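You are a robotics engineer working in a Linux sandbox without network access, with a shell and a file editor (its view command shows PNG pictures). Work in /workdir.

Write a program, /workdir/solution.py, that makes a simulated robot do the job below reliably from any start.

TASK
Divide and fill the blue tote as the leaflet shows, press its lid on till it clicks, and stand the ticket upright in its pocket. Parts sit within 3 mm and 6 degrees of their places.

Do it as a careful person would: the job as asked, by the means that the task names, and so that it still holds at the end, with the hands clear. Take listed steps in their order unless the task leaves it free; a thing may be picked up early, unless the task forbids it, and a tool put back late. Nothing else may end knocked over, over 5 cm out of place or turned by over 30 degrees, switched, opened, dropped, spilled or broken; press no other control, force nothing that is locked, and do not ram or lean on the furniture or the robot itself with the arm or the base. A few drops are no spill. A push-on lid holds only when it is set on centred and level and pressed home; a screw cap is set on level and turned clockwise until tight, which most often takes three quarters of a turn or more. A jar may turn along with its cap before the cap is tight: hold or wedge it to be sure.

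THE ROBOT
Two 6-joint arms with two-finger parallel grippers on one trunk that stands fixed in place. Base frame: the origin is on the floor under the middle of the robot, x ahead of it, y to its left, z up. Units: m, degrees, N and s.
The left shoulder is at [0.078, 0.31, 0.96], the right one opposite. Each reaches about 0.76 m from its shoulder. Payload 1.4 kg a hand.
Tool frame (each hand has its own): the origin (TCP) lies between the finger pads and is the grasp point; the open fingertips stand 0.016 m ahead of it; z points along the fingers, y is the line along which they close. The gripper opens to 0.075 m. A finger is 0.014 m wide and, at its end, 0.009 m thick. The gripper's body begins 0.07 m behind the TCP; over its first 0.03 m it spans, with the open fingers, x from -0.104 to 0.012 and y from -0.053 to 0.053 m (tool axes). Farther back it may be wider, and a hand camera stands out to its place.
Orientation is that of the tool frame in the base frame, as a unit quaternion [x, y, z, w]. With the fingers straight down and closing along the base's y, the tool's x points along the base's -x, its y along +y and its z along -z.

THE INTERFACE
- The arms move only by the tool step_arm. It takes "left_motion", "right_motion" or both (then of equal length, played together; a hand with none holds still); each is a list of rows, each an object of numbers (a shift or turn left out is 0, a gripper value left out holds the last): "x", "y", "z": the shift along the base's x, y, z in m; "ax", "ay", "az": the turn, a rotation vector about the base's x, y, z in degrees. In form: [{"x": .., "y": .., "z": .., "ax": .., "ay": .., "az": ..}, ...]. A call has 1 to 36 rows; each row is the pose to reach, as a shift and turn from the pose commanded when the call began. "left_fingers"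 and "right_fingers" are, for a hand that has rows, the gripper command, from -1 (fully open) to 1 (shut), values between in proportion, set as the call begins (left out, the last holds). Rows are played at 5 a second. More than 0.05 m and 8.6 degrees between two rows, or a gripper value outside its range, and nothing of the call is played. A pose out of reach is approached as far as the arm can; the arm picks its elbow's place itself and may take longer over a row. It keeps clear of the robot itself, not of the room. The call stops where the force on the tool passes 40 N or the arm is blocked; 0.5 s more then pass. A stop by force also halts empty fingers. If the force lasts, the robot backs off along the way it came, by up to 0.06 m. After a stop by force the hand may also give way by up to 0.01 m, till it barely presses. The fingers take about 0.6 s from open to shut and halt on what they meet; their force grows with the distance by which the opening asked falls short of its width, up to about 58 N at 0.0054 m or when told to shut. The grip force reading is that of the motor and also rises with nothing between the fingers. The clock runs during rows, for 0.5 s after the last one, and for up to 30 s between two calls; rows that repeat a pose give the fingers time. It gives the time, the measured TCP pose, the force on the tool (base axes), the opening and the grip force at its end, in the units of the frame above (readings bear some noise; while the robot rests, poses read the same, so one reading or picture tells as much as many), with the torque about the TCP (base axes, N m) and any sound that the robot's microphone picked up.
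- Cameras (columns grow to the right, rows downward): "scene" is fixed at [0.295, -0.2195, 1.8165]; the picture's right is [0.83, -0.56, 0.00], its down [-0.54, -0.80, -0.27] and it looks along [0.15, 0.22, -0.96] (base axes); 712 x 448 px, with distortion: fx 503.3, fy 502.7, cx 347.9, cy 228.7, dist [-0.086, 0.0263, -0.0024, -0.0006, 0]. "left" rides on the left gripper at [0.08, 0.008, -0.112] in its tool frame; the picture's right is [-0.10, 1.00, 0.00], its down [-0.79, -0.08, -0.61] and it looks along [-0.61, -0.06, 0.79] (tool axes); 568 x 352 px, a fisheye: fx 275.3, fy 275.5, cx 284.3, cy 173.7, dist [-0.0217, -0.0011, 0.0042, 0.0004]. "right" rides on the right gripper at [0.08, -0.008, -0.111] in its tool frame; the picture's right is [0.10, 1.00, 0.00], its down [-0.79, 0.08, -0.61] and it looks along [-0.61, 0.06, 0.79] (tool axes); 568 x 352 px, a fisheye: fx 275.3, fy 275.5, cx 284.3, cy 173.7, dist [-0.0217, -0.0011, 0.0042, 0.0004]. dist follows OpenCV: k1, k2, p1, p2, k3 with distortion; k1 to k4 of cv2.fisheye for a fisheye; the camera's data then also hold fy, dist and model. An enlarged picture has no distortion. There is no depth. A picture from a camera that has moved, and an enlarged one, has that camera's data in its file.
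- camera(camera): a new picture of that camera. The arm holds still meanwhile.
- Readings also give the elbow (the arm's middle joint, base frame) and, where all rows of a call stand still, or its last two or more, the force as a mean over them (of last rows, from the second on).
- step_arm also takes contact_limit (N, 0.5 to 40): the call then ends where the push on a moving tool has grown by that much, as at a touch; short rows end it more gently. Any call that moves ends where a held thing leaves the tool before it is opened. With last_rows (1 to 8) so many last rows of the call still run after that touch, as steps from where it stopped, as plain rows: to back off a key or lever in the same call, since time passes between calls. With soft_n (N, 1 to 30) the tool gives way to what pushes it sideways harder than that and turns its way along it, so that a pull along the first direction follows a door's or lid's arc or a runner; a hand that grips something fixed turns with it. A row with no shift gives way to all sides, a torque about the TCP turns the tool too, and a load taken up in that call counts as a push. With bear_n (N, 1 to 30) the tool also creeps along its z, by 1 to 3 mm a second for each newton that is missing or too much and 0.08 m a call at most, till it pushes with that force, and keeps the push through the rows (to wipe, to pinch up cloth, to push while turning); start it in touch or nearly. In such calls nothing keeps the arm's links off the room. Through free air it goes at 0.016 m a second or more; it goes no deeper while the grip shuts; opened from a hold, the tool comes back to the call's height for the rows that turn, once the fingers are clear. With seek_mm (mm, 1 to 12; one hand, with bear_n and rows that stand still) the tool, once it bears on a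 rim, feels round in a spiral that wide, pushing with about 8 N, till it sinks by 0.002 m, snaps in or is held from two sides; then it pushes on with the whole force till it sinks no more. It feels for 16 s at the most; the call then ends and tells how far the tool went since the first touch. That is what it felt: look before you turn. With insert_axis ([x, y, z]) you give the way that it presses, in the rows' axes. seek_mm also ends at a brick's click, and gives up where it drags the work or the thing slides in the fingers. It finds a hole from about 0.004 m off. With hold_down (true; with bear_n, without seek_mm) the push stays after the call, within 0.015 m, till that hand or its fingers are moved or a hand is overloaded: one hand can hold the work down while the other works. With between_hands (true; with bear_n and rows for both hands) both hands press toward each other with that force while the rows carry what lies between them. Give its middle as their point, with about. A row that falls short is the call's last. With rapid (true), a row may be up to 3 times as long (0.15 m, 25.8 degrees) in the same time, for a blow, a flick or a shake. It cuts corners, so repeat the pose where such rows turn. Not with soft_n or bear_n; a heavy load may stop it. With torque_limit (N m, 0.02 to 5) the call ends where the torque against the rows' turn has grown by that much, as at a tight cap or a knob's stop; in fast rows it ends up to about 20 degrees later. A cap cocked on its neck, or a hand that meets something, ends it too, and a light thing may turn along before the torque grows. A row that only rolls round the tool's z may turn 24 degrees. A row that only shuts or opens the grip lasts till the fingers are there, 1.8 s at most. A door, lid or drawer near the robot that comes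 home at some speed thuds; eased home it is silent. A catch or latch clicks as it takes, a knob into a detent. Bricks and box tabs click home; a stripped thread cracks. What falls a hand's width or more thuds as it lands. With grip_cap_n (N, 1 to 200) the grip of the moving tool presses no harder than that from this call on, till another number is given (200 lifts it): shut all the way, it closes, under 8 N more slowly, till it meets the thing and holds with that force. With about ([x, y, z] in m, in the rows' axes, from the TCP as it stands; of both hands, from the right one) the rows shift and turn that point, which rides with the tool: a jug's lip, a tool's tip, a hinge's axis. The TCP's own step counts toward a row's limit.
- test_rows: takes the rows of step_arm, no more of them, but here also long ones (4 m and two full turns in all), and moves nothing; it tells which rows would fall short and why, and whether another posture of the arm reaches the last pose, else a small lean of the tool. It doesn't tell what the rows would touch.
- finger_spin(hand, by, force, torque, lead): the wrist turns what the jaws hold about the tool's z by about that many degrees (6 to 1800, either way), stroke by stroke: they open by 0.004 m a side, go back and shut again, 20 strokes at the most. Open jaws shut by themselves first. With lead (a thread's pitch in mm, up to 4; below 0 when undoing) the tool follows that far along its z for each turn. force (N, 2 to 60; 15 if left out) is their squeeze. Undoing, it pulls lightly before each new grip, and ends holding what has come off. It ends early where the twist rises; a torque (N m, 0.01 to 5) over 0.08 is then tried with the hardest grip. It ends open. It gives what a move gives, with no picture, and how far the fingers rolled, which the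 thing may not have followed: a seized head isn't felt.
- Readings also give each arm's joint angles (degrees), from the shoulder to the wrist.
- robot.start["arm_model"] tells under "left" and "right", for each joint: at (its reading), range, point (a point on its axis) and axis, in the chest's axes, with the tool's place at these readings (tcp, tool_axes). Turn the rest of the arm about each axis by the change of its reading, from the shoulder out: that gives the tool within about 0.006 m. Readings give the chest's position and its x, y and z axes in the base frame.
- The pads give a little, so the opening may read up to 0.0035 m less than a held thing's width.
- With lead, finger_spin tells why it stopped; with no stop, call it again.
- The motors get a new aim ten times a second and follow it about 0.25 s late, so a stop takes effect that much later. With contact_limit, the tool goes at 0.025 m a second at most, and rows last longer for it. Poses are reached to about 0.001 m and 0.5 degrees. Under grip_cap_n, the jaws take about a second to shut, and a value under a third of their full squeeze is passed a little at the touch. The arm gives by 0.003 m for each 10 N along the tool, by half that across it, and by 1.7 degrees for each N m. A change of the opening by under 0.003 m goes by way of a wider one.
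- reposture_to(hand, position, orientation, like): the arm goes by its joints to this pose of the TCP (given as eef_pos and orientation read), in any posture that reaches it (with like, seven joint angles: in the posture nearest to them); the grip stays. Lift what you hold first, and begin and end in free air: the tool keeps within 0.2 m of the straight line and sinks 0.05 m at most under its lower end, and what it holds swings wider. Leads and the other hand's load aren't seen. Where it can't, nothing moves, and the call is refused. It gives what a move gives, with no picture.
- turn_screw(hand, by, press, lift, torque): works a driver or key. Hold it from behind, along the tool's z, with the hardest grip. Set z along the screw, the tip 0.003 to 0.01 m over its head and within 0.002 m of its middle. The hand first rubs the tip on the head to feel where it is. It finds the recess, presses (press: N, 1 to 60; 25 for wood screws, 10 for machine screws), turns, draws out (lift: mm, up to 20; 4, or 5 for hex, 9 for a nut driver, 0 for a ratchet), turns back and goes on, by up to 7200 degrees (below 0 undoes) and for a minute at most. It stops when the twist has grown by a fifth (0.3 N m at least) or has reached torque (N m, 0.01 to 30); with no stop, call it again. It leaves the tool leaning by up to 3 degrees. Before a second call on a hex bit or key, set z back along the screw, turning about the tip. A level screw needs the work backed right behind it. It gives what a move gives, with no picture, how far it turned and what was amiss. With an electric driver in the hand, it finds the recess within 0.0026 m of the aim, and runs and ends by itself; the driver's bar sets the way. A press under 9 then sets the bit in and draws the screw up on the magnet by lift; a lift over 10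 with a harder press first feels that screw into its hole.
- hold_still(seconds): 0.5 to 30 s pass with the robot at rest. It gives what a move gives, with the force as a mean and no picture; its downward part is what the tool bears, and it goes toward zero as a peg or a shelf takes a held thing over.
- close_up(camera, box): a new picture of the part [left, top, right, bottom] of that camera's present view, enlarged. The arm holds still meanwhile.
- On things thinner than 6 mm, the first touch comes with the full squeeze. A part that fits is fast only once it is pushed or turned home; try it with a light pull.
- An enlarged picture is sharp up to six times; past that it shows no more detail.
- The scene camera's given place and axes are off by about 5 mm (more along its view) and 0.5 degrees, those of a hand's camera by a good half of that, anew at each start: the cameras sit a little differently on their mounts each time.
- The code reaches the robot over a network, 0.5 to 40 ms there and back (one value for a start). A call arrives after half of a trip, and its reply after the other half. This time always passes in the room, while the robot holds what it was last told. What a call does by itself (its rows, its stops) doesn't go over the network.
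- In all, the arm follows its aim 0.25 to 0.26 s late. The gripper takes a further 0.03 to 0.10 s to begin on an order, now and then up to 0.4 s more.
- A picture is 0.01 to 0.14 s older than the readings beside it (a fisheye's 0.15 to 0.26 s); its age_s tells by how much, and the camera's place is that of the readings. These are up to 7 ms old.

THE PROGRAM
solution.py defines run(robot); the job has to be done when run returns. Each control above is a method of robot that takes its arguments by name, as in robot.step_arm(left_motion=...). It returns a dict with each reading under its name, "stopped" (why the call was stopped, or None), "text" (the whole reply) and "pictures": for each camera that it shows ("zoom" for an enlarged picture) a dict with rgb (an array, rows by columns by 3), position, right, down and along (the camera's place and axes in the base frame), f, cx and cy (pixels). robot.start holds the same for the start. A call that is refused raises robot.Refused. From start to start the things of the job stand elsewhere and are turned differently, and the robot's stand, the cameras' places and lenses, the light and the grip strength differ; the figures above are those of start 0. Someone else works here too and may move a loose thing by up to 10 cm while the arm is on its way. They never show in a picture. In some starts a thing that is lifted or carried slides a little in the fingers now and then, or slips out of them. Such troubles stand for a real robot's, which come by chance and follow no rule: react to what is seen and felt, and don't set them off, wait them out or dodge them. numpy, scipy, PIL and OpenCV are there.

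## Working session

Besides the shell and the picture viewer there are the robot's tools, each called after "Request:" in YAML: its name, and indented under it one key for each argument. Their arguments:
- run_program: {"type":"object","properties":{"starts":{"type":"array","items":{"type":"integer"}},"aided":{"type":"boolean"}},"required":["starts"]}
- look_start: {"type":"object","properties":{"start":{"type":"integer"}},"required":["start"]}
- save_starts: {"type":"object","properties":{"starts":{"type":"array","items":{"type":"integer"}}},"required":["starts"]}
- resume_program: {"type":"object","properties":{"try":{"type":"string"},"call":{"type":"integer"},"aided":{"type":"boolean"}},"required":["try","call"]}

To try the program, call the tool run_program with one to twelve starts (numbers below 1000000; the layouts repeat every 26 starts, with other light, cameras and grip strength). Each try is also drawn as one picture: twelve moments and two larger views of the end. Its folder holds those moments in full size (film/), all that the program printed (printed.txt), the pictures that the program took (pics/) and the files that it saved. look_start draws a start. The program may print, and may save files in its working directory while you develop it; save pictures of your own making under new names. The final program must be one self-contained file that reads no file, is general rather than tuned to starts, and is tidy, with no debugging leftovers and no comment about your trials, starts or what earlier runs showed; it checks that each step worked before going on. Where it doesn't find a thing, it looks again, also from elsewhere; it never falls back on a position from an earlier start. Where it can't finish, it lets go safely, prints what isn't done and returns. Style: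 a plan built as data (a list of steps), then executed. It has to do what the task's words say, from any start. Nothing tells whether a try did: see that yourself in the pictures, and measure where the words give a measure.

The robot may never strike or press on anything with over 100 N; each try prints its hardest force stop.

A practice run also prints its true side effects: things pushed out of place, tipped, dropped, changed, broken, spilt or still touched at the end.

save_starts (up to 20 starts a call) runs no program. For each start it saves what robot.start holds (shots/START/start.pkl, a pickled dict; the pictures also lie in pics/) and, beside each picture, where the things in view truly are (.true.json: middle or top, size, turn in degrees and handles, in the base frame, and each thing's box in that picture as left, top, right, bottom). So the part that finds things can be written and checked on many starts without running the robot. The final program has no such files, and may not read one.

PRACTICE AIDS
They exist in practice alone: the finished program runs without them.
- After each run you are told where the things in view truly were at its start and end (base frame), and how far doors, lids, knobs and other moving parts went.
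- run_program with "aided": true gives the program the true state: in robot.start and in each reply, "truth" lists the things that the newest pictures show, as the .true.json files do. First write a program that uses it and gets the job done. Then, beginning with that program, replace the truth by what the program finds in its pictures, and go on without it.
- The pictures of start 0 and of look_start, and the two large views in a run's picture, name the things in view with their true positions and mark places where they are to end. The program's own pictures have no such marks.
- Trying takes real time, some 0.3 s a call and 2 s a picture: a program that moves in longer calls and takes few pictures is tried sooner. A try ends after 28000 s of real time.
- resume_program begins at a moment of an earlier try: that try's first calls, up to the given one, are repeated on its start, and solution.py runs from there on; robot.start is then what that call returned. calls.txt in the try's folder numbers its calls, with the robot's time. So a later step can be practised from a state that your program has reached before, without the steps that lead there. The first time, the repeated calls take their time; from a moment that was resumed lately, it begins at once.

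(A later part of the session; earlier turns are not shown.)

```bash
cd /workdir/dev; cat src/e_arm.py src/f_world.py; cat t78.py t79.py t77.py; ls /workdir; ls /workdir/tries 2>/dev/null | tail -30
```

```text
# ---------------------------------------------------------------- moving the arms

OPEN, FULL_FORCE = 75.0, 200
ROW_SHIFT, ROW_TURN = 42.0, 7.5
RUN_UP = np.array([1.5, 0, 2.0, 0, 2.0, 2.5])
SLACK = np.array([0, 1.1, 1.1, 0.9, 0, 0])
OVERRUN = np.array([5, 2, 4, 2, 2, 3])
AIM_RANGE = JOINT_LOW - OVERRUN, JOINT_HIGH + OVERRUN


class Trouble(Exception):
    """A step didn't go as it should."""


class Arm:
    """One arm. Its poses are those that the camera calibration takes for the true ones."""

    def __init__(self, robot, side):
        self.robot, self.side, self.sign = robot, side, 1 if side == "left" else -1
        self.lens = robot.start["pictures"][side]
        self.offset, self.heard, self.gain = np.zeros(6), "", white_balance(self.lens["rgb"])
        self.read(robot.start)
        self.aim = forward(self.sign, self.q)
        camera = shift(*1000 * np.array(self.lens["position"]))
        axes = np.transpose([self.lens[axis] for axis in ("right", "down", "along")])
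        camera[:3, :3] = Rotation.from_matrix(axes).as_matrix()
        tool = shift(*1000 * np.array(robot.start[side + "_eef_pos"]))
        tool[:3, :3] = Rotation.from_quat(robot.start[side + "_orientation"]).as_matrix()
        self.mount = self.nominal_mount = inverse(tool) @ camera
        self.target = self.pose

    def read(self, reply):
        self.reply, self.q = reply, np.delete(reply[self.side + "_joint angles"], 2)
        self.heard += str(reply.get("heard", ""))
        self.width = 1000 * reply[self.side + "_width"]

    @property
    def pose(self):
        return forward(self.sign, self.q + self.offset)

    def eye_at(self, q):
        return forward(self.sign, q + self.offset) @ self.mount

    def joints(self, pose):
        return backward(self.sign, pose) - self.offset

    def margin(self, pose):
        """How many degrees the nearest joint stays from the end of its range."""
        q = self.joints(pose)
        return min((q - JOINT_LOW).min(), (JOINT_HIGH - q).min())

    def radial(self, point):
        return bearing(point[:3] - arm_base(self.sign))

    def within_reach(self, pose):
        """The pose, drawn towards the shoulder as far as the elbow needs."""
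        way = turn("z", self.radial(pose[:, 3]))[:3, 0]
        for _ in range(100):
            q = self.joints(pose)
            if q[2] < JOINT_LOW[2]:
                pose = shift(*-3 * way) @ pose
            elif q[3] > JOINT_HIGH[3] - 2:
                pose = shift(*-2 * way[:2], -2) @ pose
            else:
                break
        return pose

    def play(self, path, width=None, **options):
        """Send a list of joint positions as rows; tell whether they were all played."""
        path = list(np.clip(path, *AIM_RANGE))
        poses = [forward(self.sign, q) for start, end in zip([backward(self.sign, self.aim)] + path, path)
                 for q in self.rows_to(start, end, ROW_SHIFT + 5)]
        if width is not None:
            options[self.side + "_fingers"] = float(np.clip(1 - 2 * width / OPEN, -1, 1))
        for first in range(0, len(poses), 20):
            rows = [dict(zip(("x", "y", "z", "ax", "ay", "az"),
                             map(float, np.r_[(pose - self.aim)[:3, 3] / 1000, untwist(pose @ inverse(self.aim))[3:]])))
                    for pose in poses[first:first + 20]]
            self.read(self.robot.step_arm(**{self.side + "_motion": rows}, **options))
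            self.aim = poses[first + len(rows) - 1]
            fell_short = any(words in self.reply["text"] for words in ("commanded pose now", "out of reach"))
            if self.reply["stopped"] or fell_short:
                self.aim, self.target = forward(self.sign, self.q), self.pose
                if self.reply["stopped"]:
                    raise Trouble(f"the {self.side} arm stopped: {self.reply['stopped']}")
                return False
        return True

    def rows_to(self, start, end, step=ROW_SHIFT):
        """Joint positions from `start` to `end`, evenly spaced, the height changing evenly too."""
        heights = forward(self.sign, start)[2, 3], forward(self.sign, end)[2, 3]
        for count in itertools.count(1):
            poses = [forward(self.sign, q) for q in np.linspace(start, end, count + 1)]
            moves = np.array([untwist(inverse(a) @ b) for a, b in zip(poses, poses[1:])])
            if (np.linalg.norm(moves.reshape(-1, 2, 3), axis=2) <= (step, ROW_TURN)).all():
                break
        return [backward(self.sign, shift(z=max(0, z - pose[2, 3])) @ pose).clip(*AIM_RANGE)
                for pose, z in zip(poses, np.linspace(*heights, count + 1))][1:-1] + [end]

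    def move(self, *poses, step=ROW_SHIFT, rest=0, **options):
        """Go through the poses, pausing for a row at each corner and for `rest` rows at the end."""
        path = [backward(self.sign, self.aim)]
        for pose in poses:
            path += self.rows_to(path[-1], self.joints(pose), step)
            path.append(path[-1])
        self.target = poses[-1]
        return self.play(path[1:-1] + path[-1:] * rest, **options)

    def settle(self, pose, rise=30, **options):
        """Come down on a pose with every joint running its usual way, so that friction repeats."""
        end, above = self.joints(pose), self.joints(self.within_reach(shift(z=rise) @ pose))
        above[1] = min(above[1], end[1] - 2.3)
        if abs(above[3] - end[3]) < 2.3:
            above[3] = end[3] + 2.3 * np.sign(end[3] - self.joints(shift(z=-15) @ pose)[3])
        outside = above - RUN_UP * np.where(end - above > -0.3, 1, -1)
        path = [backward(self.sign, self.aim)]
        if self.target[2, 3] < pose[2, 3] + rise - 5:
            lifted = self.within_reach(shift(z=pose[2, 3] + rise - self.target[2, 3]) @ self.target)
            path += self.rows_to(path[-1], self.joints(lifted))
            path.append(path[-1])
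        path += self.rows_to(path[-1], outside) + [outside, (outside + above) / 2, above]
        path += self.rows_to(above, end, 11) + [end, end]
        self.target = pose
        if self.play(path[1:], **options) and np.linalg.norm((self.pose - pose)[:3, 3]) < 25:
            note("miss", self.q - end, end - above)
            miss = untwist(inverse(self.aim) @ forward(self.sign, self.q))
            trust = np.clip(abs(miss) / [3, 3, 3, 1.2, 1.2, 1.2], 0.3, 0.8)
            self.aim = self.aim @ twist(trust * miss)

    def drag(self, pose):
        """Go to a pose against friction, adding to each joint's aim what it still falls short by."""
        end, extra = self.joints(pose), np.zeros(6)
        self.move(pose, step=5, rest=2)
        for _ in range(4):
            extra = np.clip(extra + 0.8 * (end - self.q), -6, 6)
            self.play([end + extra] * 3)

    def lift(self, height, **options):
        """Rise straight up: the joints first take up their slack, so that they all start together."""
        start = self.joints(self.target)
        self.target = self.within_reach(shift(z=height) @ self.target)
        low = self.joints(self.within_reach(shift(z=min(height, 25)) @ forward(self.sign, start + self.offset)))
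        slack = SLACK * np.clip((low - start) / 0.5, -1, 1)
        path = [start] + self.rows_to(start, low, 9) + self.rows_to(low, self.joints(self.target), 25)
        return self.play([backward(self.sign, self.aim)] + [q + slack for q in path + path[-1:]], **options)

    def pressing(self, pose, depth):
        """The joint positions that make the springy arm push straight down at a pose."""
        q = self.joints(pose)
        lever = np.array([forward(self.sign, q + step)[2, 3] - forward(self.sign, q)[2, 3] for step in np.eye(6)])
        return q - depth * lever / (lever @ lever)

    def grip(self, width, force=FULL_FORCE):
        """Move the fingers; the jolt of their meeting a thing can stop the call, which is then repeated."""
        rows = 3 if force == FULL_FORCE else 7
        for _ in range(2):
            with contextlib.suppress(Trouble):
                return self.play([backward(self.sign, self.aim)] * rows, width, grip_cap_n=force)
        raise Trouble(f"the {self.side} fingers are hindered")

    def photograph(self, points):
        """An enlarged picture that holds the given points, as far as the camera sees them."""
        local = place(inverse(self.eye_at(self.q)), points)
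        off_axis = np.hypot(local[:, 0], local[:, 1]) + 1e-9
        pixels = local[:, :2] * (self.lens["f"] * np.arctan2(off_axis, local[:, 2]) / off_axis)[:, None]
        pixels += self.lens["cx"], self.lens["cy"]
        low, high = pixels.min(0).clip([60, 0], [440, 190]), pixels.max(0).clip([120, 60], [508, 260])
        box = [int(v) for v in np.r_[low, np.maximum(high, low + 60)]]
        return self.robot.close_up(camera=self.side, box=box)["pictures"]["zoom"]

    def viewpoint(self, point, distance, heading, tilt, lean=0.0):
        """The tool pose from which the camera sees a point well clear of the fingers."""
        pose = pointing(heading, tilt, lean)
        return shift(*(point[:3] - place(pose @ self.mount, distance * np.array([0, -0.29, 0.96])))) @ pose


# ---------------------------------------------------------------- what stands where

class Thing:
    """A thing that stands by itself, or is fixed to a base: the rack, the tote or an arm."""

    def __init__(self, shape, pose, base=None):
        self.shape, self.name = shape, shape.name
        self.in_place, self.tries = False, 0
        self.put(pose, base)

    def put(self, pose, base=None):
        self.base, self.local = base, pose if base is None else inverse(base.pose) @ pose

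    @property
    def pose(self):
        return self.local if self.base is None else self.base.pose @ self.local

    @property
    def position(self):
        return self.pose[:3, 3]

    @property
    def gripped(self):
        """Its pose once the fingers have shut on it: they set a divider that leans in the rack straight."""
        racked = self.shape in (LONG, SHORT) and isinstance(self.base, Thing) and self.base.shape is RACK
        return self.base.pose @ levelled(self.local, 0) if racked else self.pose


def alone(shape):
    return [(shape, np.eye(4))]


def levelled(pose, floor):
    return standing(*pose[:2, 3], floor, bearing(pose[:, 0]))


def leans(pose):
    return 15 < tilt_of(pose) < 80


def apart(first, second):
    return np.hypot(*(first - second)[:2, 3])


def clearance(points, bodies):
    """The least distance between some points and some (shape, pose) pairs, up to 30."""
    least = 30
    for shape, pose in bodies:
        local = (points - pose[:3, 3]) @ pose[:3, :3]
        near = local[:, 0]**2 + local[:, 1]**2 < (shape.span + least)**2
        if near.any():
            least = min(least, shape.distance(local[near]).min())
    return least


def calibrate(sightings):
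    """Set the arms' joint offsets and camera mounts so that the sightings agree and stand level.

    A sighting is a view, the match found in it, the thing seen and the height it stands on.
    """
    arms = list({view.arm: 0 for view, _, _, _ in sightings})
    floors = {thing: floor for _, _, thing, floor in sightings}
    starts = {thing: levelled(thing.pose, floor) for thing, floor in floors.items()}
    play = np.array([0.25, 0.12, 0.12, 0.12, 0.15, 0.15])
    seen = []
    for view, match, thing, _ in sightings:
        relative = inverse(view.eye) @ match.pose
        sway = np.transpose([untwist(inverse(match.pose) @ view.arm.eye_at(view.q + step) @ relative)
                             for step in np.diag(play)])
        noise = 4 * np.linalg.inv(match.information) + sway @ sway.T + np.diag([0.3, 0.3, 0.3, 0.1, 0.1, 0.1])**2
        seen.append((view, relative, thing, np.linalg.inv(np.linalg.cholesky(noise))))
    on_mat, on_table = [50, 50, 1.5, 0.8, 0.8, 20], [50, 50, 0.3, 0.1, 0.1, 20]
    spread = np.r_[np.tile([1.5] * 6 + [2.0] * 3 + [0.3] * 3, len(arms)),
                   np.ravel([on_mat if thing.shape is TOTE else on_table for thing in starts])]

    def adopt(scaled):
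        """Give the arms and things these values, and return the weighted errors that are left."""
        values = (scaled * spread).reshape(-1, 6)
        for arm, offset, mount in zip(arms, values[0::2], values[1::2]):
            arm.offset, arm.mount = offset, arm.nominal_mount @ twist(mount)
        poses = {thing: start @ twist(value) for (thing, start), value in zip(starts.items(), values[2 * len(arms):])}
        errors = [weight @ untwist(inverse(poses[thing]) @ view.eye @ relative)
                  for view, relative, thing, weight in seen]
        for thing, pose in poses.items():
            thing.put(pose)
        return np.concatenate([error / (1 + error @ error / 25)**0.25 for error in errors] + [scaled])

    adopt(least_squares(adopt, np.zeros(len(spread)), max_nfev=15).x)


from t77 import *
import re
rows=[]
for p in sorted(glob.glob('/workdir/runs/%s*/log.pkl'%(sys.argv[1] if len(sys.argv)>1 else '04[0-7]'))):
    run=p.split('/')[-2]
    if run.startswith('045'): continue
    R,H=hist(run)
    if len(H)<9: continue
    takes=[(int(l.split()[0][1:]),l.split()[-3][0],l.split()[-2]) for l in open(R.dir+'/notes.txt') if ' TAKE ' in l]
    out=[];worst=0
    for k,v in H.items():
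        v=np.array(v); e=np.median(v[-3:,1:],0); worst=max(worst,np.hypot(*e)); rows.append((k[0],k[1],*e,*v[0,1:]))
        if np.hypot(*e)>2.95:
            o=[];last=None
            for n,x,y in v:
                if last is None or np.hypot(x-last[0],y-last[1])>1.3:
                    t=[t for t in takes if t[0]<n][-1]; o.append('#%d%s%s(%.1f,%.1f)'%(n,t[1],t[2],x,y)); last=(x,y)
            out.append('%s%d %s end(%.1f,%.1f)'%(k[0],k[1],' '.join(o),*e))
    print(run.replace('start',''),'%.1f'%worst,' | '.join(out))
for c in 'RCB':
    A=np.array([r[2:] for r in rows if r[0]==c]); print(c,len(A),'mean',A.mean(0),'sd',A.std(0))
from t77 import *
import re
K={'red':'R','chrome':'C','black':'B'}; SHP={'R':SLEEVE,'C':FERRULE,'B':SPACER}; Y={'R':34.5,'C':-5.5,'B':-40}
rows=[]
for p in sorted(glob.glob('/workdir/runs/%s*/log.pkl'%(sys.argv[1] if len(sys.argv)>1 else '04[0-7]'))):
    run=p.split('/')[-2]
    if run.startswith('045'): continue
    R,H=hist(run); L=open(R.dir+'/notes.txt').read().split('\n'); low=None
    for l in L:
        w=l.split()
        if len(w)<3: continue
        n=int(w[0][1:])
        if w[1]=='TAKE': side,tilt,n0=w[-3],int(w[-2]),n
        if w[1]=='lower': low=n
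        if w[1]=='PLACED' and w[2] in K:
            k=K[w[2]]; pos=np.array(re.findall(r'\[([^\]]*)\]',l)[0].split(),float); c=int(round(pos[0]/43))
            f=[f for f in R.fits if f['n']<low and f['name']=='tote' and f['last']][-1]
            sg=1 if side=='left' else -1
            hand=lambda m: inverse(f['pose'])@forward(sg,q6(R.calls[m],side)+f['offset'])
            h0,h1=hand(low),hand(low+1); wd=R.calls[low+1][side+'_width']*1e3
            for (kk,cc),v in H.items():
                v=np.array(v); a=v[v[:,0]<low]; b=v[v[:,0]>=n]
                if len(a) and len(b) and (kk,cc)!=(k,c) and b[0,0]==n:
                    P=shift(43*cc+a[-1,1],Y[kk]+a[-1,2],4); d=b[0,1:]-a[-1,1:]
                    cl=[clearance(place(h,hand_points(x)),[(SHP[kk],P)]) for h,x in ((h0,2*SHP[k].radius),(h1,wd))]
                    rows.append((run,n,side[0],tilt,k,c,kk,cc,bearing(h0[:,0]),*cl,*d,*(h1-h0)[:3,3],wd-2*SHP[k].radius,h0))
pickle.dump(rows,open('/tmp/t79.pkl','wb'))
for r in rows:
    if np.hypot(*r[11:13])>2.1: print(r[0].replace('start',''),r[1],r[2],r[3],'%s%d pushes %s%d'%r[4:8],'head %.0f clear %.1f %.1f moved %.1f %.1f  hand %.1f %.1f %.1f gap %.1f'%r[8:17])
A=np.array([(r[10],np.hypot(*r[11:13])) for r in rows if r[6]!='R'])
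for a,b in ((-9,-2),(-2,0),(0,1),(1,2),(2,3),(3,4),(4,6),(6,9),(9,31)):
    m=(A[:,0]>=a)&(A[:,0]<b); print(a,b,m.sum(),(A[m,1]>2.1).sum())
from rp import *
import sys
def hist(run,verbose=True):
    R=Run(run); seen=set(); H={}
    for f in R.fits:
        n=f['n']
        if n in seen: continue
        seen.add(n); tr=f['view']['truth'] or []
        T=[x for x in tr if x['name']=='blue tote']
        if not T: continue
        T=tpose(T[0])
        for x in tr:
            k={'grooved chrome ferrule':('C',-5.5),'blacked spacer tube':('B',-40),'anodised grip sleeve':('R',34.5)}.get(x['name'])
            if not k: continue
            p=place(inverse(T),np.array(x['centre'])*1e3)
            if abs(p[0])<60 and abs(p[1]-k[1])<8 and p[2]<35.5:
                c=int(round(p[0]/43)); H.setdefault((k[0],c),[]).append((n,p[0]-43*c,p[1]-k[1]))
    return R,H
if __name__=='__main__':
    R,H=hist(sys.argv[1])
    print(R.fits[-1]['view']['truth'][0])
    for k,v in H.items():
        out=[];last=None
        for n,x,y in v:
            if last is None or np.hypot(x-last[0],y-last[1])>0.9: out.append('#%d(%.1f,%.1f)'%(n,x,y)); last=(x,y)
        print(k,' '.join(out),'| end (%.1f,%.1f)'%v[-1][1:])
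dev
pics
runs
shots
solution.py
start0
```

```bash
cd /workdir/dev; cat src/c_shapes.py src/g_scene.py; cat rp.py chk.py
```

```text
# ---------------------------------------------------------------- the things' shapes

TABLE, MAT = 740.0, 743.0


class Blocks:
    """A body of boxes (x0, x1, y0, y1, z0, z1) with rounded edges; the first box holds its top face."""

    def __init__(self, name, colour, boxes, bevel, corner=1.5):
        self.name, self.colour, self.bevel = name, colour, bevel
        boxes = np.array(boxes, float)
        self.low, self.high = boxes[:, 0::2], boxes[:, 1::2]
        self.height, self.span = self.high[0, 2], np.hypot(*abs(boxes[:, :4]).max(0).reshape(2, 2).max(1))
        samples = []
        for low, high in zip(self.low, self.high):
            for axis, side1, side2 in itertools.product(range(3), (-1, 1), (-1, 1)):
                along, normal1, normal2 = np.roll(np.eye(3), -axis, 0) * [[1], [side1], [side2]]
                middle = (low + high + (high - low) * (normal1 + normal2)) / 2
                half = (high - low)[axis] / 2 - corner
                for step in np.linspace(-half, half, max(0, int(half) + 1)):
                    point = middle + along * step
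                    beside = point + 0.1 * np.array([normal1 + normal2, normal1 - normal2, normal2 - normal1])
                    if self.distance(beside).min() > 0:
                        samples.append([point, along, normal1, normal2])
        self.edges = np.array(samples).transpose(1, 0, 2)

    def distance(self, points):
        outside = np.maximum(self.low[..., None] - points.T, points.T - self.high[..., None])
        return (np.linalg.norm(np.maximum(outside, 0), axis=1) + np.minimum(outside.max(1), 0)).min(0)

    def hides(self, eye, points):
        ray = (eye - points)[:, None] + 1e-9
        near, far = (self.low - points[:, None]) / ray, (self.high - points[:, None]) / ray
        enter, leave = np.minimum(near, far).max(2), np.maximum(near, far).min(2)
        return ((leave > np.maximum(enter, 0)) & (enter < 1)).any(1)

    def outline(self, eye, grazing):
        """Points of the contour as seen from `eye`, with its direction and its outward direction.

        A face doesn't count where the sine of the angle at which it is seen is under `grazing`.
        """
        points, along, normal1, normal2 = self.edges
        sight = eye - points
        outward = np.cross(along, sight)
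        outward *= (np.sign((outward * (normal1 + normal2)).sum(1)) / np.linalg.norm(outward, axis=1))[:, None]
        least = grazing * np.linalg.norm(sight, axis=1)
        keep = ((sight * normal1).sum(1) > least) != ((sight * normal2).sum(1) > least)
        keep[keep] = ~self.hides(eye, (points + 0.2 * (normal1 + normal2))[keep])
        return (points + self.bevel * (outward - normal1 - normal2))[keep], along[keep], outward[keep]

    def top_edge(self, every=5):
        """Points on the edge of the top face, with their outward directions."""
        points, along, normal1, normal2 = self.edges
        keep = (points[:, 2] == self.height) & (normal1[:, 2] + normal2[:, 2] > 0) & (along[:, 2] == 0)
        return points[keep][::every], (normal1 + normal2)[keep][::every] * [1, 1, 0]


class Comb(Blocks):
    """A slotted block, known by the edges of its top face alone."""

    def outline(self, eye, grazing):
        points, outward = self.top_edge(2)
        return points, np.cross([0, 0, 1], outward), outward


class Tube:
    """An open tube that stands on its origin; one without a wall is known by its flanks alone."""
    height = 60.0

    def __init__(self, name, colour, radius, wall, grooves=()):
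        self.name, self.colour, self.grooves = name, colour, grooves
        self.radius, self.wall, self.span = radius, wall, radius
        angles = np.radians(np.arange(0, 360, 7.5))
        self.spokes = np.c_[np.cos(angles), np.sin(angles), 0 * angles]

    def leaning(self, tilt):
        """The pose at which it rests on the floor with that tilt, its middle over the origin."""
        pose = turn("y", tilt) @ shift(z=-30)
        return shift(z=30 * pose[2, 2] - self.radius * pose[2, 0]) @ pose

    def distance(self, points):
        outside = np.array([np.hypot(*points[:, :2].T) - self.radius, abs(points[:, 2] - 30) - 30])
        return np.hypot(*np.maximum(outside, 0)) + np.minimum(outside.max(0), 0)

    def hides(self, eye, points):
        ray = eye - points
        ends = np.sort((np.array([[0.0], [self.height]]) - points[:, 2]) / (ray[:, 2] + 1e-9), axis=0).clip(0, 1)
        nearest = (-(points * ray)[:, :2].sum(1) / ((ray[:, :2] ** 2).sum(1) + 1e-9)).clip(*ends)
        return (ends[1] > ends[0]) & (np.hypot(*(points + ray * nearest[:, None])[:, :2].T) < self.radius)

    def outline(self, eye, grazing):
        rim, normals = self.top_edge(1)
        near = self.spokes[self.spokes @ eye > self.radius * 1.2]
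        points = [near * self.radius + [0, 0, z] for z in self.grooves]
        outward = [near + [0, 0, 1] for _ in self.grooves]
        for z, up in (0, -1), (self.height, 1):
            facing = self.wall and (eye[2] - z) * up > 0
            points.append((rim * [1, 1, 0] if facing else near * self.radius) + [0, 0, z])
            outward.append(normals if facing else near + [0, 0, up])
        count = 24 if self.wall else 56
        for side in (-1, 1):
            angle = np.radians(bearing(eye)) + side * np.arccos(min(1, self.radius / np.hypot(*eye[:2])))
            spoke = np.tile([np.cos(angle), np.sin(angle), 0], (count, 1))
            points.append(spoke * self.radius + np.outer(np.linspace(3, 57, count), [0, 0, 1]))
            outward.append(spoke)
        points, outward = np.vstack(points), np.vstack(outward)
        along = np.cross([0, 0, 1], outward)
        along[-2 * count:] = 0, 0, 1
        return points, along, outward

    def top_edge(self, every=2):
        spokes = self.spokes[::every]
        points = np.vstack([spokes * self.radius, spokes * (self.radius - self.wall)])
        return points + [0, 0, self.height], np.vstack([spokes, -spokes])


class End:
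    """The chamfers at the near end of a divider that is seen edge-on."""

    def __init__(self, divider):
        self.name, self.colour, self.half = "end", divider.colour, divider.high[:, 0].max()

    def outline(self, eye, grazing):
        marks = (self.half - 2, 0, 38), (self.half, 0, 36), (self.half, 0, 2)
        points = np.repeat(marks, (5, 16, 16 * (abs(eye[0]) > self.half + 4)), 0) * [np.sign(eye[0]), 1, 1]
        return points, np.tile([0, 1, 0], (len(points), 1)), np.sign(points * [1, 0, 0])


def slotted(name, colour, half, slots, low, high):
    """A divider, 3 thick and 38 high, with two slots from `low` to `high`."""
    ends = [-half] + [slot + side for slot in slots for side in (-1.85, 1.85)] + [half]
    tabs = [(x0, x1, -1.5, 1.5, 0, 38) for x0, x1 in zip(ends[::2], ends[1::2])]
    spine = (-half, half, -1.5, 1.5) + ((high, 38) if high < 38 else (0, low))
    return Blocks(name, colour, tabs + [spine], 0.5, 2.5)


POCKET = [(-37, 37, -62.5, -57.5, 0, 22), (-37, -33, -68, -57.5, 0, 22), (33, 37, -68, -57.5, 0, 22),
          (-37, -27, -68, -65.5, 0, 22), (27, 37, -68, -65.5, 0, 22), (-37, 37, -68, -65.5, 0, 8),
          (-37, 37, -68, -57.5, 0, 4)]
TOTE = Blocks("tote", "blue", [(-66, 66, -57.5, -54.5, 0, 44), (-66, 66, 54.5, 57.5, 0, 44),
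                               (-66, -63, -57.5, 57.5, 0, 44), (63, 66, -57.5, 57.5, 0, 44),
                               (-66, 66, -57.5, 57.5, 0, 4)] + POCKET, 0.85)
LID = Blocks("lid", "blue", [(-69.5, 69.5, -61, 61, 0, 32.2), (-32, 32, -6, 6, 32.2, 54)], 1.2)
CLOSED = Blocks("closed tote", "blue", [(-69.5, 69.5, -61, 61, 38, 70.2), (-32, 32, -6, 6, 70.2, 92),
                                        (-66, 66, -57.5, 57.5, 0, 38)] + POCKET, 1.1)
FILLED = Blocks("filled tote", "blue", [(-76, 76, -68, 68, 0, 64)], 0)
LONG = slotted("long divider", "grey", 62.5, (-21.5, 21.5), 19, 38)
SHORT = slotted("short divider", "yellow", 54, (-24, 13), 0, 19)
TICKET = Blocks("ticket", "paper", [(-32, 32, -0.5, 0.5, 0, 44)], 0.1)
TEETH = [-92] + [slot + side for slot in range(-76, 77, 38) for side in (-1.6, 1.6)] + [92]
RACK = Comb("rack", "wood", [(-40, 40, y0, y1, -6, 11.5) for y0, y1 in zip(TEETH[::2], TEETH[1::2])], 0)
SLEEVE = Tube("red sleeve", "red", 18, 3.0)
FERRULE = Tube("chrome ferrule", "chrome", 15, 2.5, (29.3, 30.7))
SPACER = Tube("black tube", "black", 12.5, 2.5)
GLINT = Tube("glint", "steel", 11, 0)


def appearance(shape, pose):
    """A toppled ferrule mirrors the table in its flanks, and shows as a slimmer, grey tube along its top."""
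    return (GLINT, shift(*4 * pose[2, :3])) if shape is FERRULE and tilt_of(pose) > 45 else (shape, np.eye(4))


def hand_pieces(width, tip=0):
    """The corners of the hand's convex pieces in the tool frame, with fingers at least `tip` thick."""
    sections = [(16, -6, 2), (-10, -35, 6.5), (-25, -55, 12), (-62, -104, 25)]
    pieces = []
    for side, pair in itertools.product((-1, 1), zip(sections, sections[1:])):
        pieces.append([(x, side * (width / 2 + y), z) for z, back, thick in pair
                       for x in (6, back) for y in (0, max(thick, tip))])
    pieces.append([(x, y, z) for z in (-62, -100) for x in (12, -104) for y in (-53, 53)])
    return np.array(pieces, float)


@functools.cache
def hand_points(width):
    """Points all over the hand and its camera, in the tool frame."""
    camera = [(x, y, z) for x, z in ((93, -104), (109, -124), (73, -121), (90, -140)) for y in (-26, 26)]
    ramps = [np.linspace([1, 0], [0, 1], count) for count in (6, 7, 3)]
    weights = np.einsum("ai,bj,ck->abcijk", *ramps).reshape(-1, 8)
    return np.vstack([weights @ piece for piece in list(hand_pieces(width, 9)) + [camera]])


AREA = np.array([[180.0, -520.0], [860.0, 580.0]])
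ROUGH, NEAR, CLOSE = (5, 5, 10, 2.5, 2.5, 3), (6, 6, 4, 1, 1, 3), (2, 2, 2, 0.7, 0.7, 1)
LYING, RESTING, PROPPED = (3, 6, 6, 3, 1.5, 0.1), (3, 3, 4, 1.5, 1.5, 5), (5, 3, 6, 1.5, 9, 8)
RACK_FLOOR = TABLE + 6
RACKED = [(SHORT, 38), (SHORT, 76), (LONG, -38), (LONG, 0), (TICKET, -76)]
TUBES, PLATES = (SLEEVE, FERRULE, SPACER), (LONG, SHORT, TICKET)
LOOKOUTS = (240, 1125, 2, 230, 520), (270, 1190, 22, 430, 800)
ALL_ROUND = (0, 0, 290), (60, 15, 290), (0, 38, 320), (-60, 15, 290)


def around(point, size, height=30):
    return point[:3] + np.array(list(itertools.product((-size, size), (-size, size), (0, height))))


class Scene:
    """The two arms and what they have seen of the things on the table."""

    def __init__(self, robot):
        self.left, self.right = self.arms = Arm(robot, "left"), Arm(robot, "right")
        self.tote = self.lid = self.rack = self.berth = self.rack_home = None
        self.things = []
        self.lanes = itertools.cycle((200, 130, 270))

    def view(self, arm, points):
        return View(arm.photograph(points), arm, self.arms)

    def group(self, thing):
        """The shapes by which a thing is found, the one that gives the top face first."""
        parts = [(part.shape, part.local) for part in self.things if part.base is thing and thing is self.rack]
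        own = [appearance(thing.shape, thing.pose)]
        return parts + own if len(parts) > 2 else own + parts

    def others(self, thing):
        return [(other.shape, other.pose) for other in self.things
                if other is not thing and not (thing is self.rack and other.base is thing)]

    def park(self, arm):
        parked = shift(280, 380 * arm.sign, 1010) @ pointing(0)
        if apart(arm.target, parked) > 1:
            arm.move(arm.within_reach(shift(z=max(0, 930 - arm.target[2, 3])) @ arm.target), parked)

    def call(self, arm):
        """Make room for an arm."""
        self.park(self.right if arm is self.left else self.left)

    def sweep(self):
        """Pictures of the whole table from above, each time from other places."""
        views, sideways = [], next(self.lanes)
        for arm, (x, z, tilt, near, far) in itertools.product(self.arms, LOOKOUTS):
            self.call(arm)
            pose = pointing(0, tilt)
            pose = shift(*np.array([x, sideways * arm.sign, z]) - (pose @ arm.mount)[:3, 3]) @ pose
            arm.settle(arm.within_reach(pose), rise=5, width=0)
            for sides in (-80, 260), (170, 520):
                views.append(self.view(arm, list(itertools.product((near, far), np.multiply(sides, arm.sign), [770]))))
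        return views

    def circle(self, arm, point, sides, size=95):
        """Pictures of a point from several sides, each a swing, a tilt and a distance; more slanted if it is far."""
        views = []
        self.call(arm)
        for swing, tilt, distance in sides:
            poses = [arm.viewpoint(point, distance + 2 * more, arm.radial(point) + swing, tilt + more)
                     for more in range(0, 40, 5)]
            for pose in poses + [arm.within_reach(poses[0])]:
                if arm.margin(pose) >= 0 and pose[2, 3] > 880 and apart(pose, shift(*arm_base(arm.sign))) > 170:
                    arm.settle(pose, rise=15, width=0)
                    views.append(self.view(arm, around(point, size)))
                    break
        return views

    def spot(self, views, group, floor, area=AREA, others=()):
        """Every place where the views may show a group, as (view, match), the best first."""
        (shape, offset), found = group[0], []
        tubular = isinstance(shape, Tube)
        spread = ROUGH if not tubular else PROPPED if leans(offset) else RESTING
        for view in views:
            if tilt_of(offset) > 15:
                poses = view.search_toppled(shape, offset, floor, area, 6)
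            elif tubular:
                poses = view.search(group, floor, area, [0], 1.5, 5)
            else:
                poses = view.search(group, floor, area, np.arange(0, 360 if shape in PLATES else 180, 5), 2.5, 2)
            for pose, flip in itertools.product(poses, (0, 180) if shape in (TOTE, CLOSED, RACK) else (0,)):
                match = view.fit(group, pose @ turn("z", flip), spread, others)
                if match.score > 0.4 and not (tubular and view.belies(group, match.pose)):
                    found.append((view, match))
        return sorted(found, key=lambda pair: -pair[1].merit)

    def confirm(self, views, thing, floor):
        """The sightings of the tote or the lid, one for a view, turned the way that the views favour."""
        group, others = alone(thing.shape), self.others(thing)
        found = self.spot(views, group, floor, thing.position[:2] + [[-120], [120]], others)
        found = {view: match for view, match in found[::-1]
                 if match.score > 0.72 and match.points > 200 and apart(match.pose, thing.pose) < 50}
        if not found:
            raise Trouble(f"the {thing.name} isn't seen clearly")

        def agreeing(lead):
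            cosines = {view: match.pose[:3, 0] @ lead.pose[:3, 0] for view, match in found.items()}
            return [(view, match if cosines[view] > 0 else match.flipped())
                    for view, match in found.items() if abs(cosines[view]) > 0.98]

        best = max(map(agreeing, found.values()), key=lambda pairs: sum(match.merit for _, match in pairs))
        votes = [sign * view.fit(group, way.pose, CLOSE, others).score
                 for view, match in best for sign, way in ((1, match), (-1, match.flipped()))]
        note("VOTES", thing.name, np.reshape(votes, (-1, 2)).sum(1) * 100)
        best = [(view, match.flipped() if sum(votes) < 0 else match, thing, floor) for view, match in best]
        thing.put(best[0][1].pose)
        return best

    def note_tubes(self, views):
        """Take the standing tubes from the views, forgetting those noted before."""
        self.things = [thing for thing in self.things if thing.shape not in TUBES or thing.base]
        bodies = self.others(None)
        found = [(match.merit + 0.1 * (shape is SLEEVE), shape, view, match) for shape in TUBES
                 for view, match in self.spot(views, alone(shape), TABLE, AREA, bodies)
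                 if match.points > 110 and match.merit > 0.3
                 and clearance([match.pose[:3, 3] + [0, 0, 10]], bodies) > 8]
        found.sort(key=lambda entry: -entry[0])
        while found:
            same = [entry for entry in found if apart(entry[3].pose, found[0][3].pose) < 28]
            found = [entry for entry in found if entry not in same]
            shape = max(TUBES, key=lambda shape: sum(merit**3 for merit, kind, _, _ in same if kind is shape))
            if sum(thing.shape is shape for thing in self.things) < 3:
                poses = [match.pose for _, kind, _, match in same if kind is shape]
                self.things.append(Thing(shape, standing(*np.median(poses, 0)[:2, 3], TABLE)))

    def discover(self, views, shape, floor, group=None):
        """Note the best match of a shape, or of a group that stands for it, that is clear of the things known."""
        for _, match in self.spot(views, group or alone(shape), floor, AREA, self.others(None)):
            if all(apart(match.pose, thing.pose) > 110 for thing in self.things):
                self.things.append(Thing(shape, levelled(match.pose, floor)))
                return self.things[-1]
        raise Trouble(f"the {shape.name} isn't in sight")

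    def survey(self):
        """Find every thing, and calibrate the arms first on the tote, then on the lid too."""
        views, self.things = self.sweep(), []
        self.tote = self.discover(views, TOTE, MAT)
        close = [view for arm in (self.right, self.left) for view in self.circle(arm, self.tote.position, ALL_ROUND)]
        calibrate(self.confirm(views + close, self.tote, MAT))
        self.lid = self.discover(views, LID, TABLE)
        close += [view for arm in self.arms for view in self.circle(arm, self.lid.position, [(0, 25, 300)])]
        calibrate(self.confirm(views + close, self.tote, MAT) + self.confirm(views + close, self.lid, TABLE))
        self.rack = self.discover(views, RACK, RACK_FLOOR, [(shape, shift(y=y)) for shape, y in RACKED] + alone(RACK))
        self.things += [Thing(shape, self.rack.pose @ shift(y=y), self.rack) for shape, y in RACKED]
        self.berth, self.rack_home = self.tote.pose, self.rack.pose
        self.note_tubes(views)
        for _ in range(2):
            if sum(thing.shape in TUBES for thing in self.things) < 9:
                note("FEW", [thing.name for thing in self.things])
                views += self.sweep()
                self.note_tubes(views)
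from dv import *
SH={s.name:s for s in (TOTE,CLOSED,LID,RACK,LONG,SHORT,TICKET,GLINT,End(LONG))+TUBES}; SH["ends"]=SH["end"]
NM={'tote':'blue tote','lid':'tote lid','long divider':'long divider','short divider':'short divider','ticket':'batch ticket','red sleeve':'anodised grip sleeve','chrome ferrule':'grooved chrome ferrule','black tube':'blacked spacer tube'}
class H:
    def __init__(s,w,p): s.width,s.pose=w,p
class Run:
    def __init__(s,name):
        s.dir=(glob.glob('/workdir/runs/%s'%name) or sorted(glob.glob('/workdir/runs/%s*'%name)))[-1]; s.fits,c=pickle.load(open(s.dir+'/log.pkl','rb')); s.calls=dict(c)
        zs=[int(l.split()[0]) for l in open(s.dir+'/calls.txt') if l.split()[-1]=='close_up']; s.files=dict(zip(zs,sorted(glob.glob(s.dir+'/pics/*zoom.png'),key=lambda p:int(p.split('/')[-1].split('_')[0]))))
        for f in s.fits: f['n']=f['view']['n']; f['G']=[(SH[n],p) for n,p in f['group']]; f['O']=[(SH[n],p) for n,p in f['others']]; f['name']=f['group'][0][0] if len(f['group'])==1 else 'rack'
    WB=True
    def gain(s,side): return white_balance(cv2.imread(s.dir+'/pics/000_%s.png'%side)[...,::-1]) if s.WB else np.ones(3,np.float32)
    def view(s,f):
        r=f['view']; a=RecArm(r['side'],f['mount']); a.offset=f['offset']; a.q=r['q']; a.gain=s.gain(r['side'])
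        raw=cv2.imread(s.files[r['n']])[...,::-1]
        off,a.offset,a.mount=a.offset,r['offset'],r['mount']
        v=View(dict(rgb=raw,f=r['f'],cx=r['c'][0],cy=r['c'][1]),a,[H(*h) for h in r['hands']]); v.raw=raw; a.offset,a.mount=off,f['mount']; return v
    def at(s,n): return [f for f in s.fits if f['n']==n]
    def pic(s,n,k=1,last=9):
        F=s.at(n)[-last:]; v=s.view(F[0]); im=overlay(v,[],k)
        for j,f in enumerate(F):
            for u in v.contour(f['G'],f['pose'],f['O'])[0]: cv2.circle(im,tuple(np.round(((u+.5)*k-.5)*8).astype(int)),6,[(0,255,0),(0,255,255),(0,0,255)][j%3],-1,cv2.LINE_AA,3)
        return im
    def table(s,a=0,b=9999):
        for f in s.fits:
            if a<=f['n']<=b and f['last']: print(f['n'],f['view']['side'][0],f['name'],'%.2f'%f['score'],f['points'],np.round(untwist(inverse(f['guess'])@f['pose']),1))
    def truth(s,n,name): return [(np.round(np.array(t['centre'])*1e3).astype(int).tolist(),t['yaw']) for t in s.at(n)[0]['view']['truth'] or [] if t['name']==NM[name]]
    def show(s,ns,cols=3,size=None,k=1): mont([s.pic(n,k) if s.at(n) else cv2.imread(s.files[n]) for n in ns],cols,size,labels=ns)
import numpy as np,sys
G=dict(L=[(0,13,0),(0,-24,0)],S=[(-21.5,0,90),(21.5,0,90)],B=[(x,-40) for x in (-43,0,43)],C=[(x,-5.5) for x in (-43,0,43)],R=[(x,34.5) for x in (-43,0,43)],T=[(0,-64,0)],D=[(0,0,0)])
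for line in sys.stdin:
    if not line.strip(): continue
    name,*items=line.split(); P=[(i[0],np.array(i[1:].split(','),float)) for i in items]
    x,y,yaw=P[0][1]; c,s=np.cos(np.radians(yaw)),np.sin(np.radians(yaw)); R=np.array([[c,-s],[s,c]]); o=np.array([x,y])+R@[0,5.5]
    out=[];ang=0
    for k,v in P[1:]:
        l=R.T@(v[:2]-o); g=min(G[k],key=lambda g:np.hypot(*(l-g[:2]))); out.append((np.hypot(*(l-g[:2])),k,np.round(l-g[:2],1)))
        if len(v)>2: ang=max(ang,abs((v[2]-yaw-g[2]+90)%180-90))
    out.sort(key=lambda t:-t[0]); print(name,'parts',len(out),'worst',' '.join('%s %.1f %s'%(k,d,e) for d,k,e in out[:3]),'angle',ang)
```

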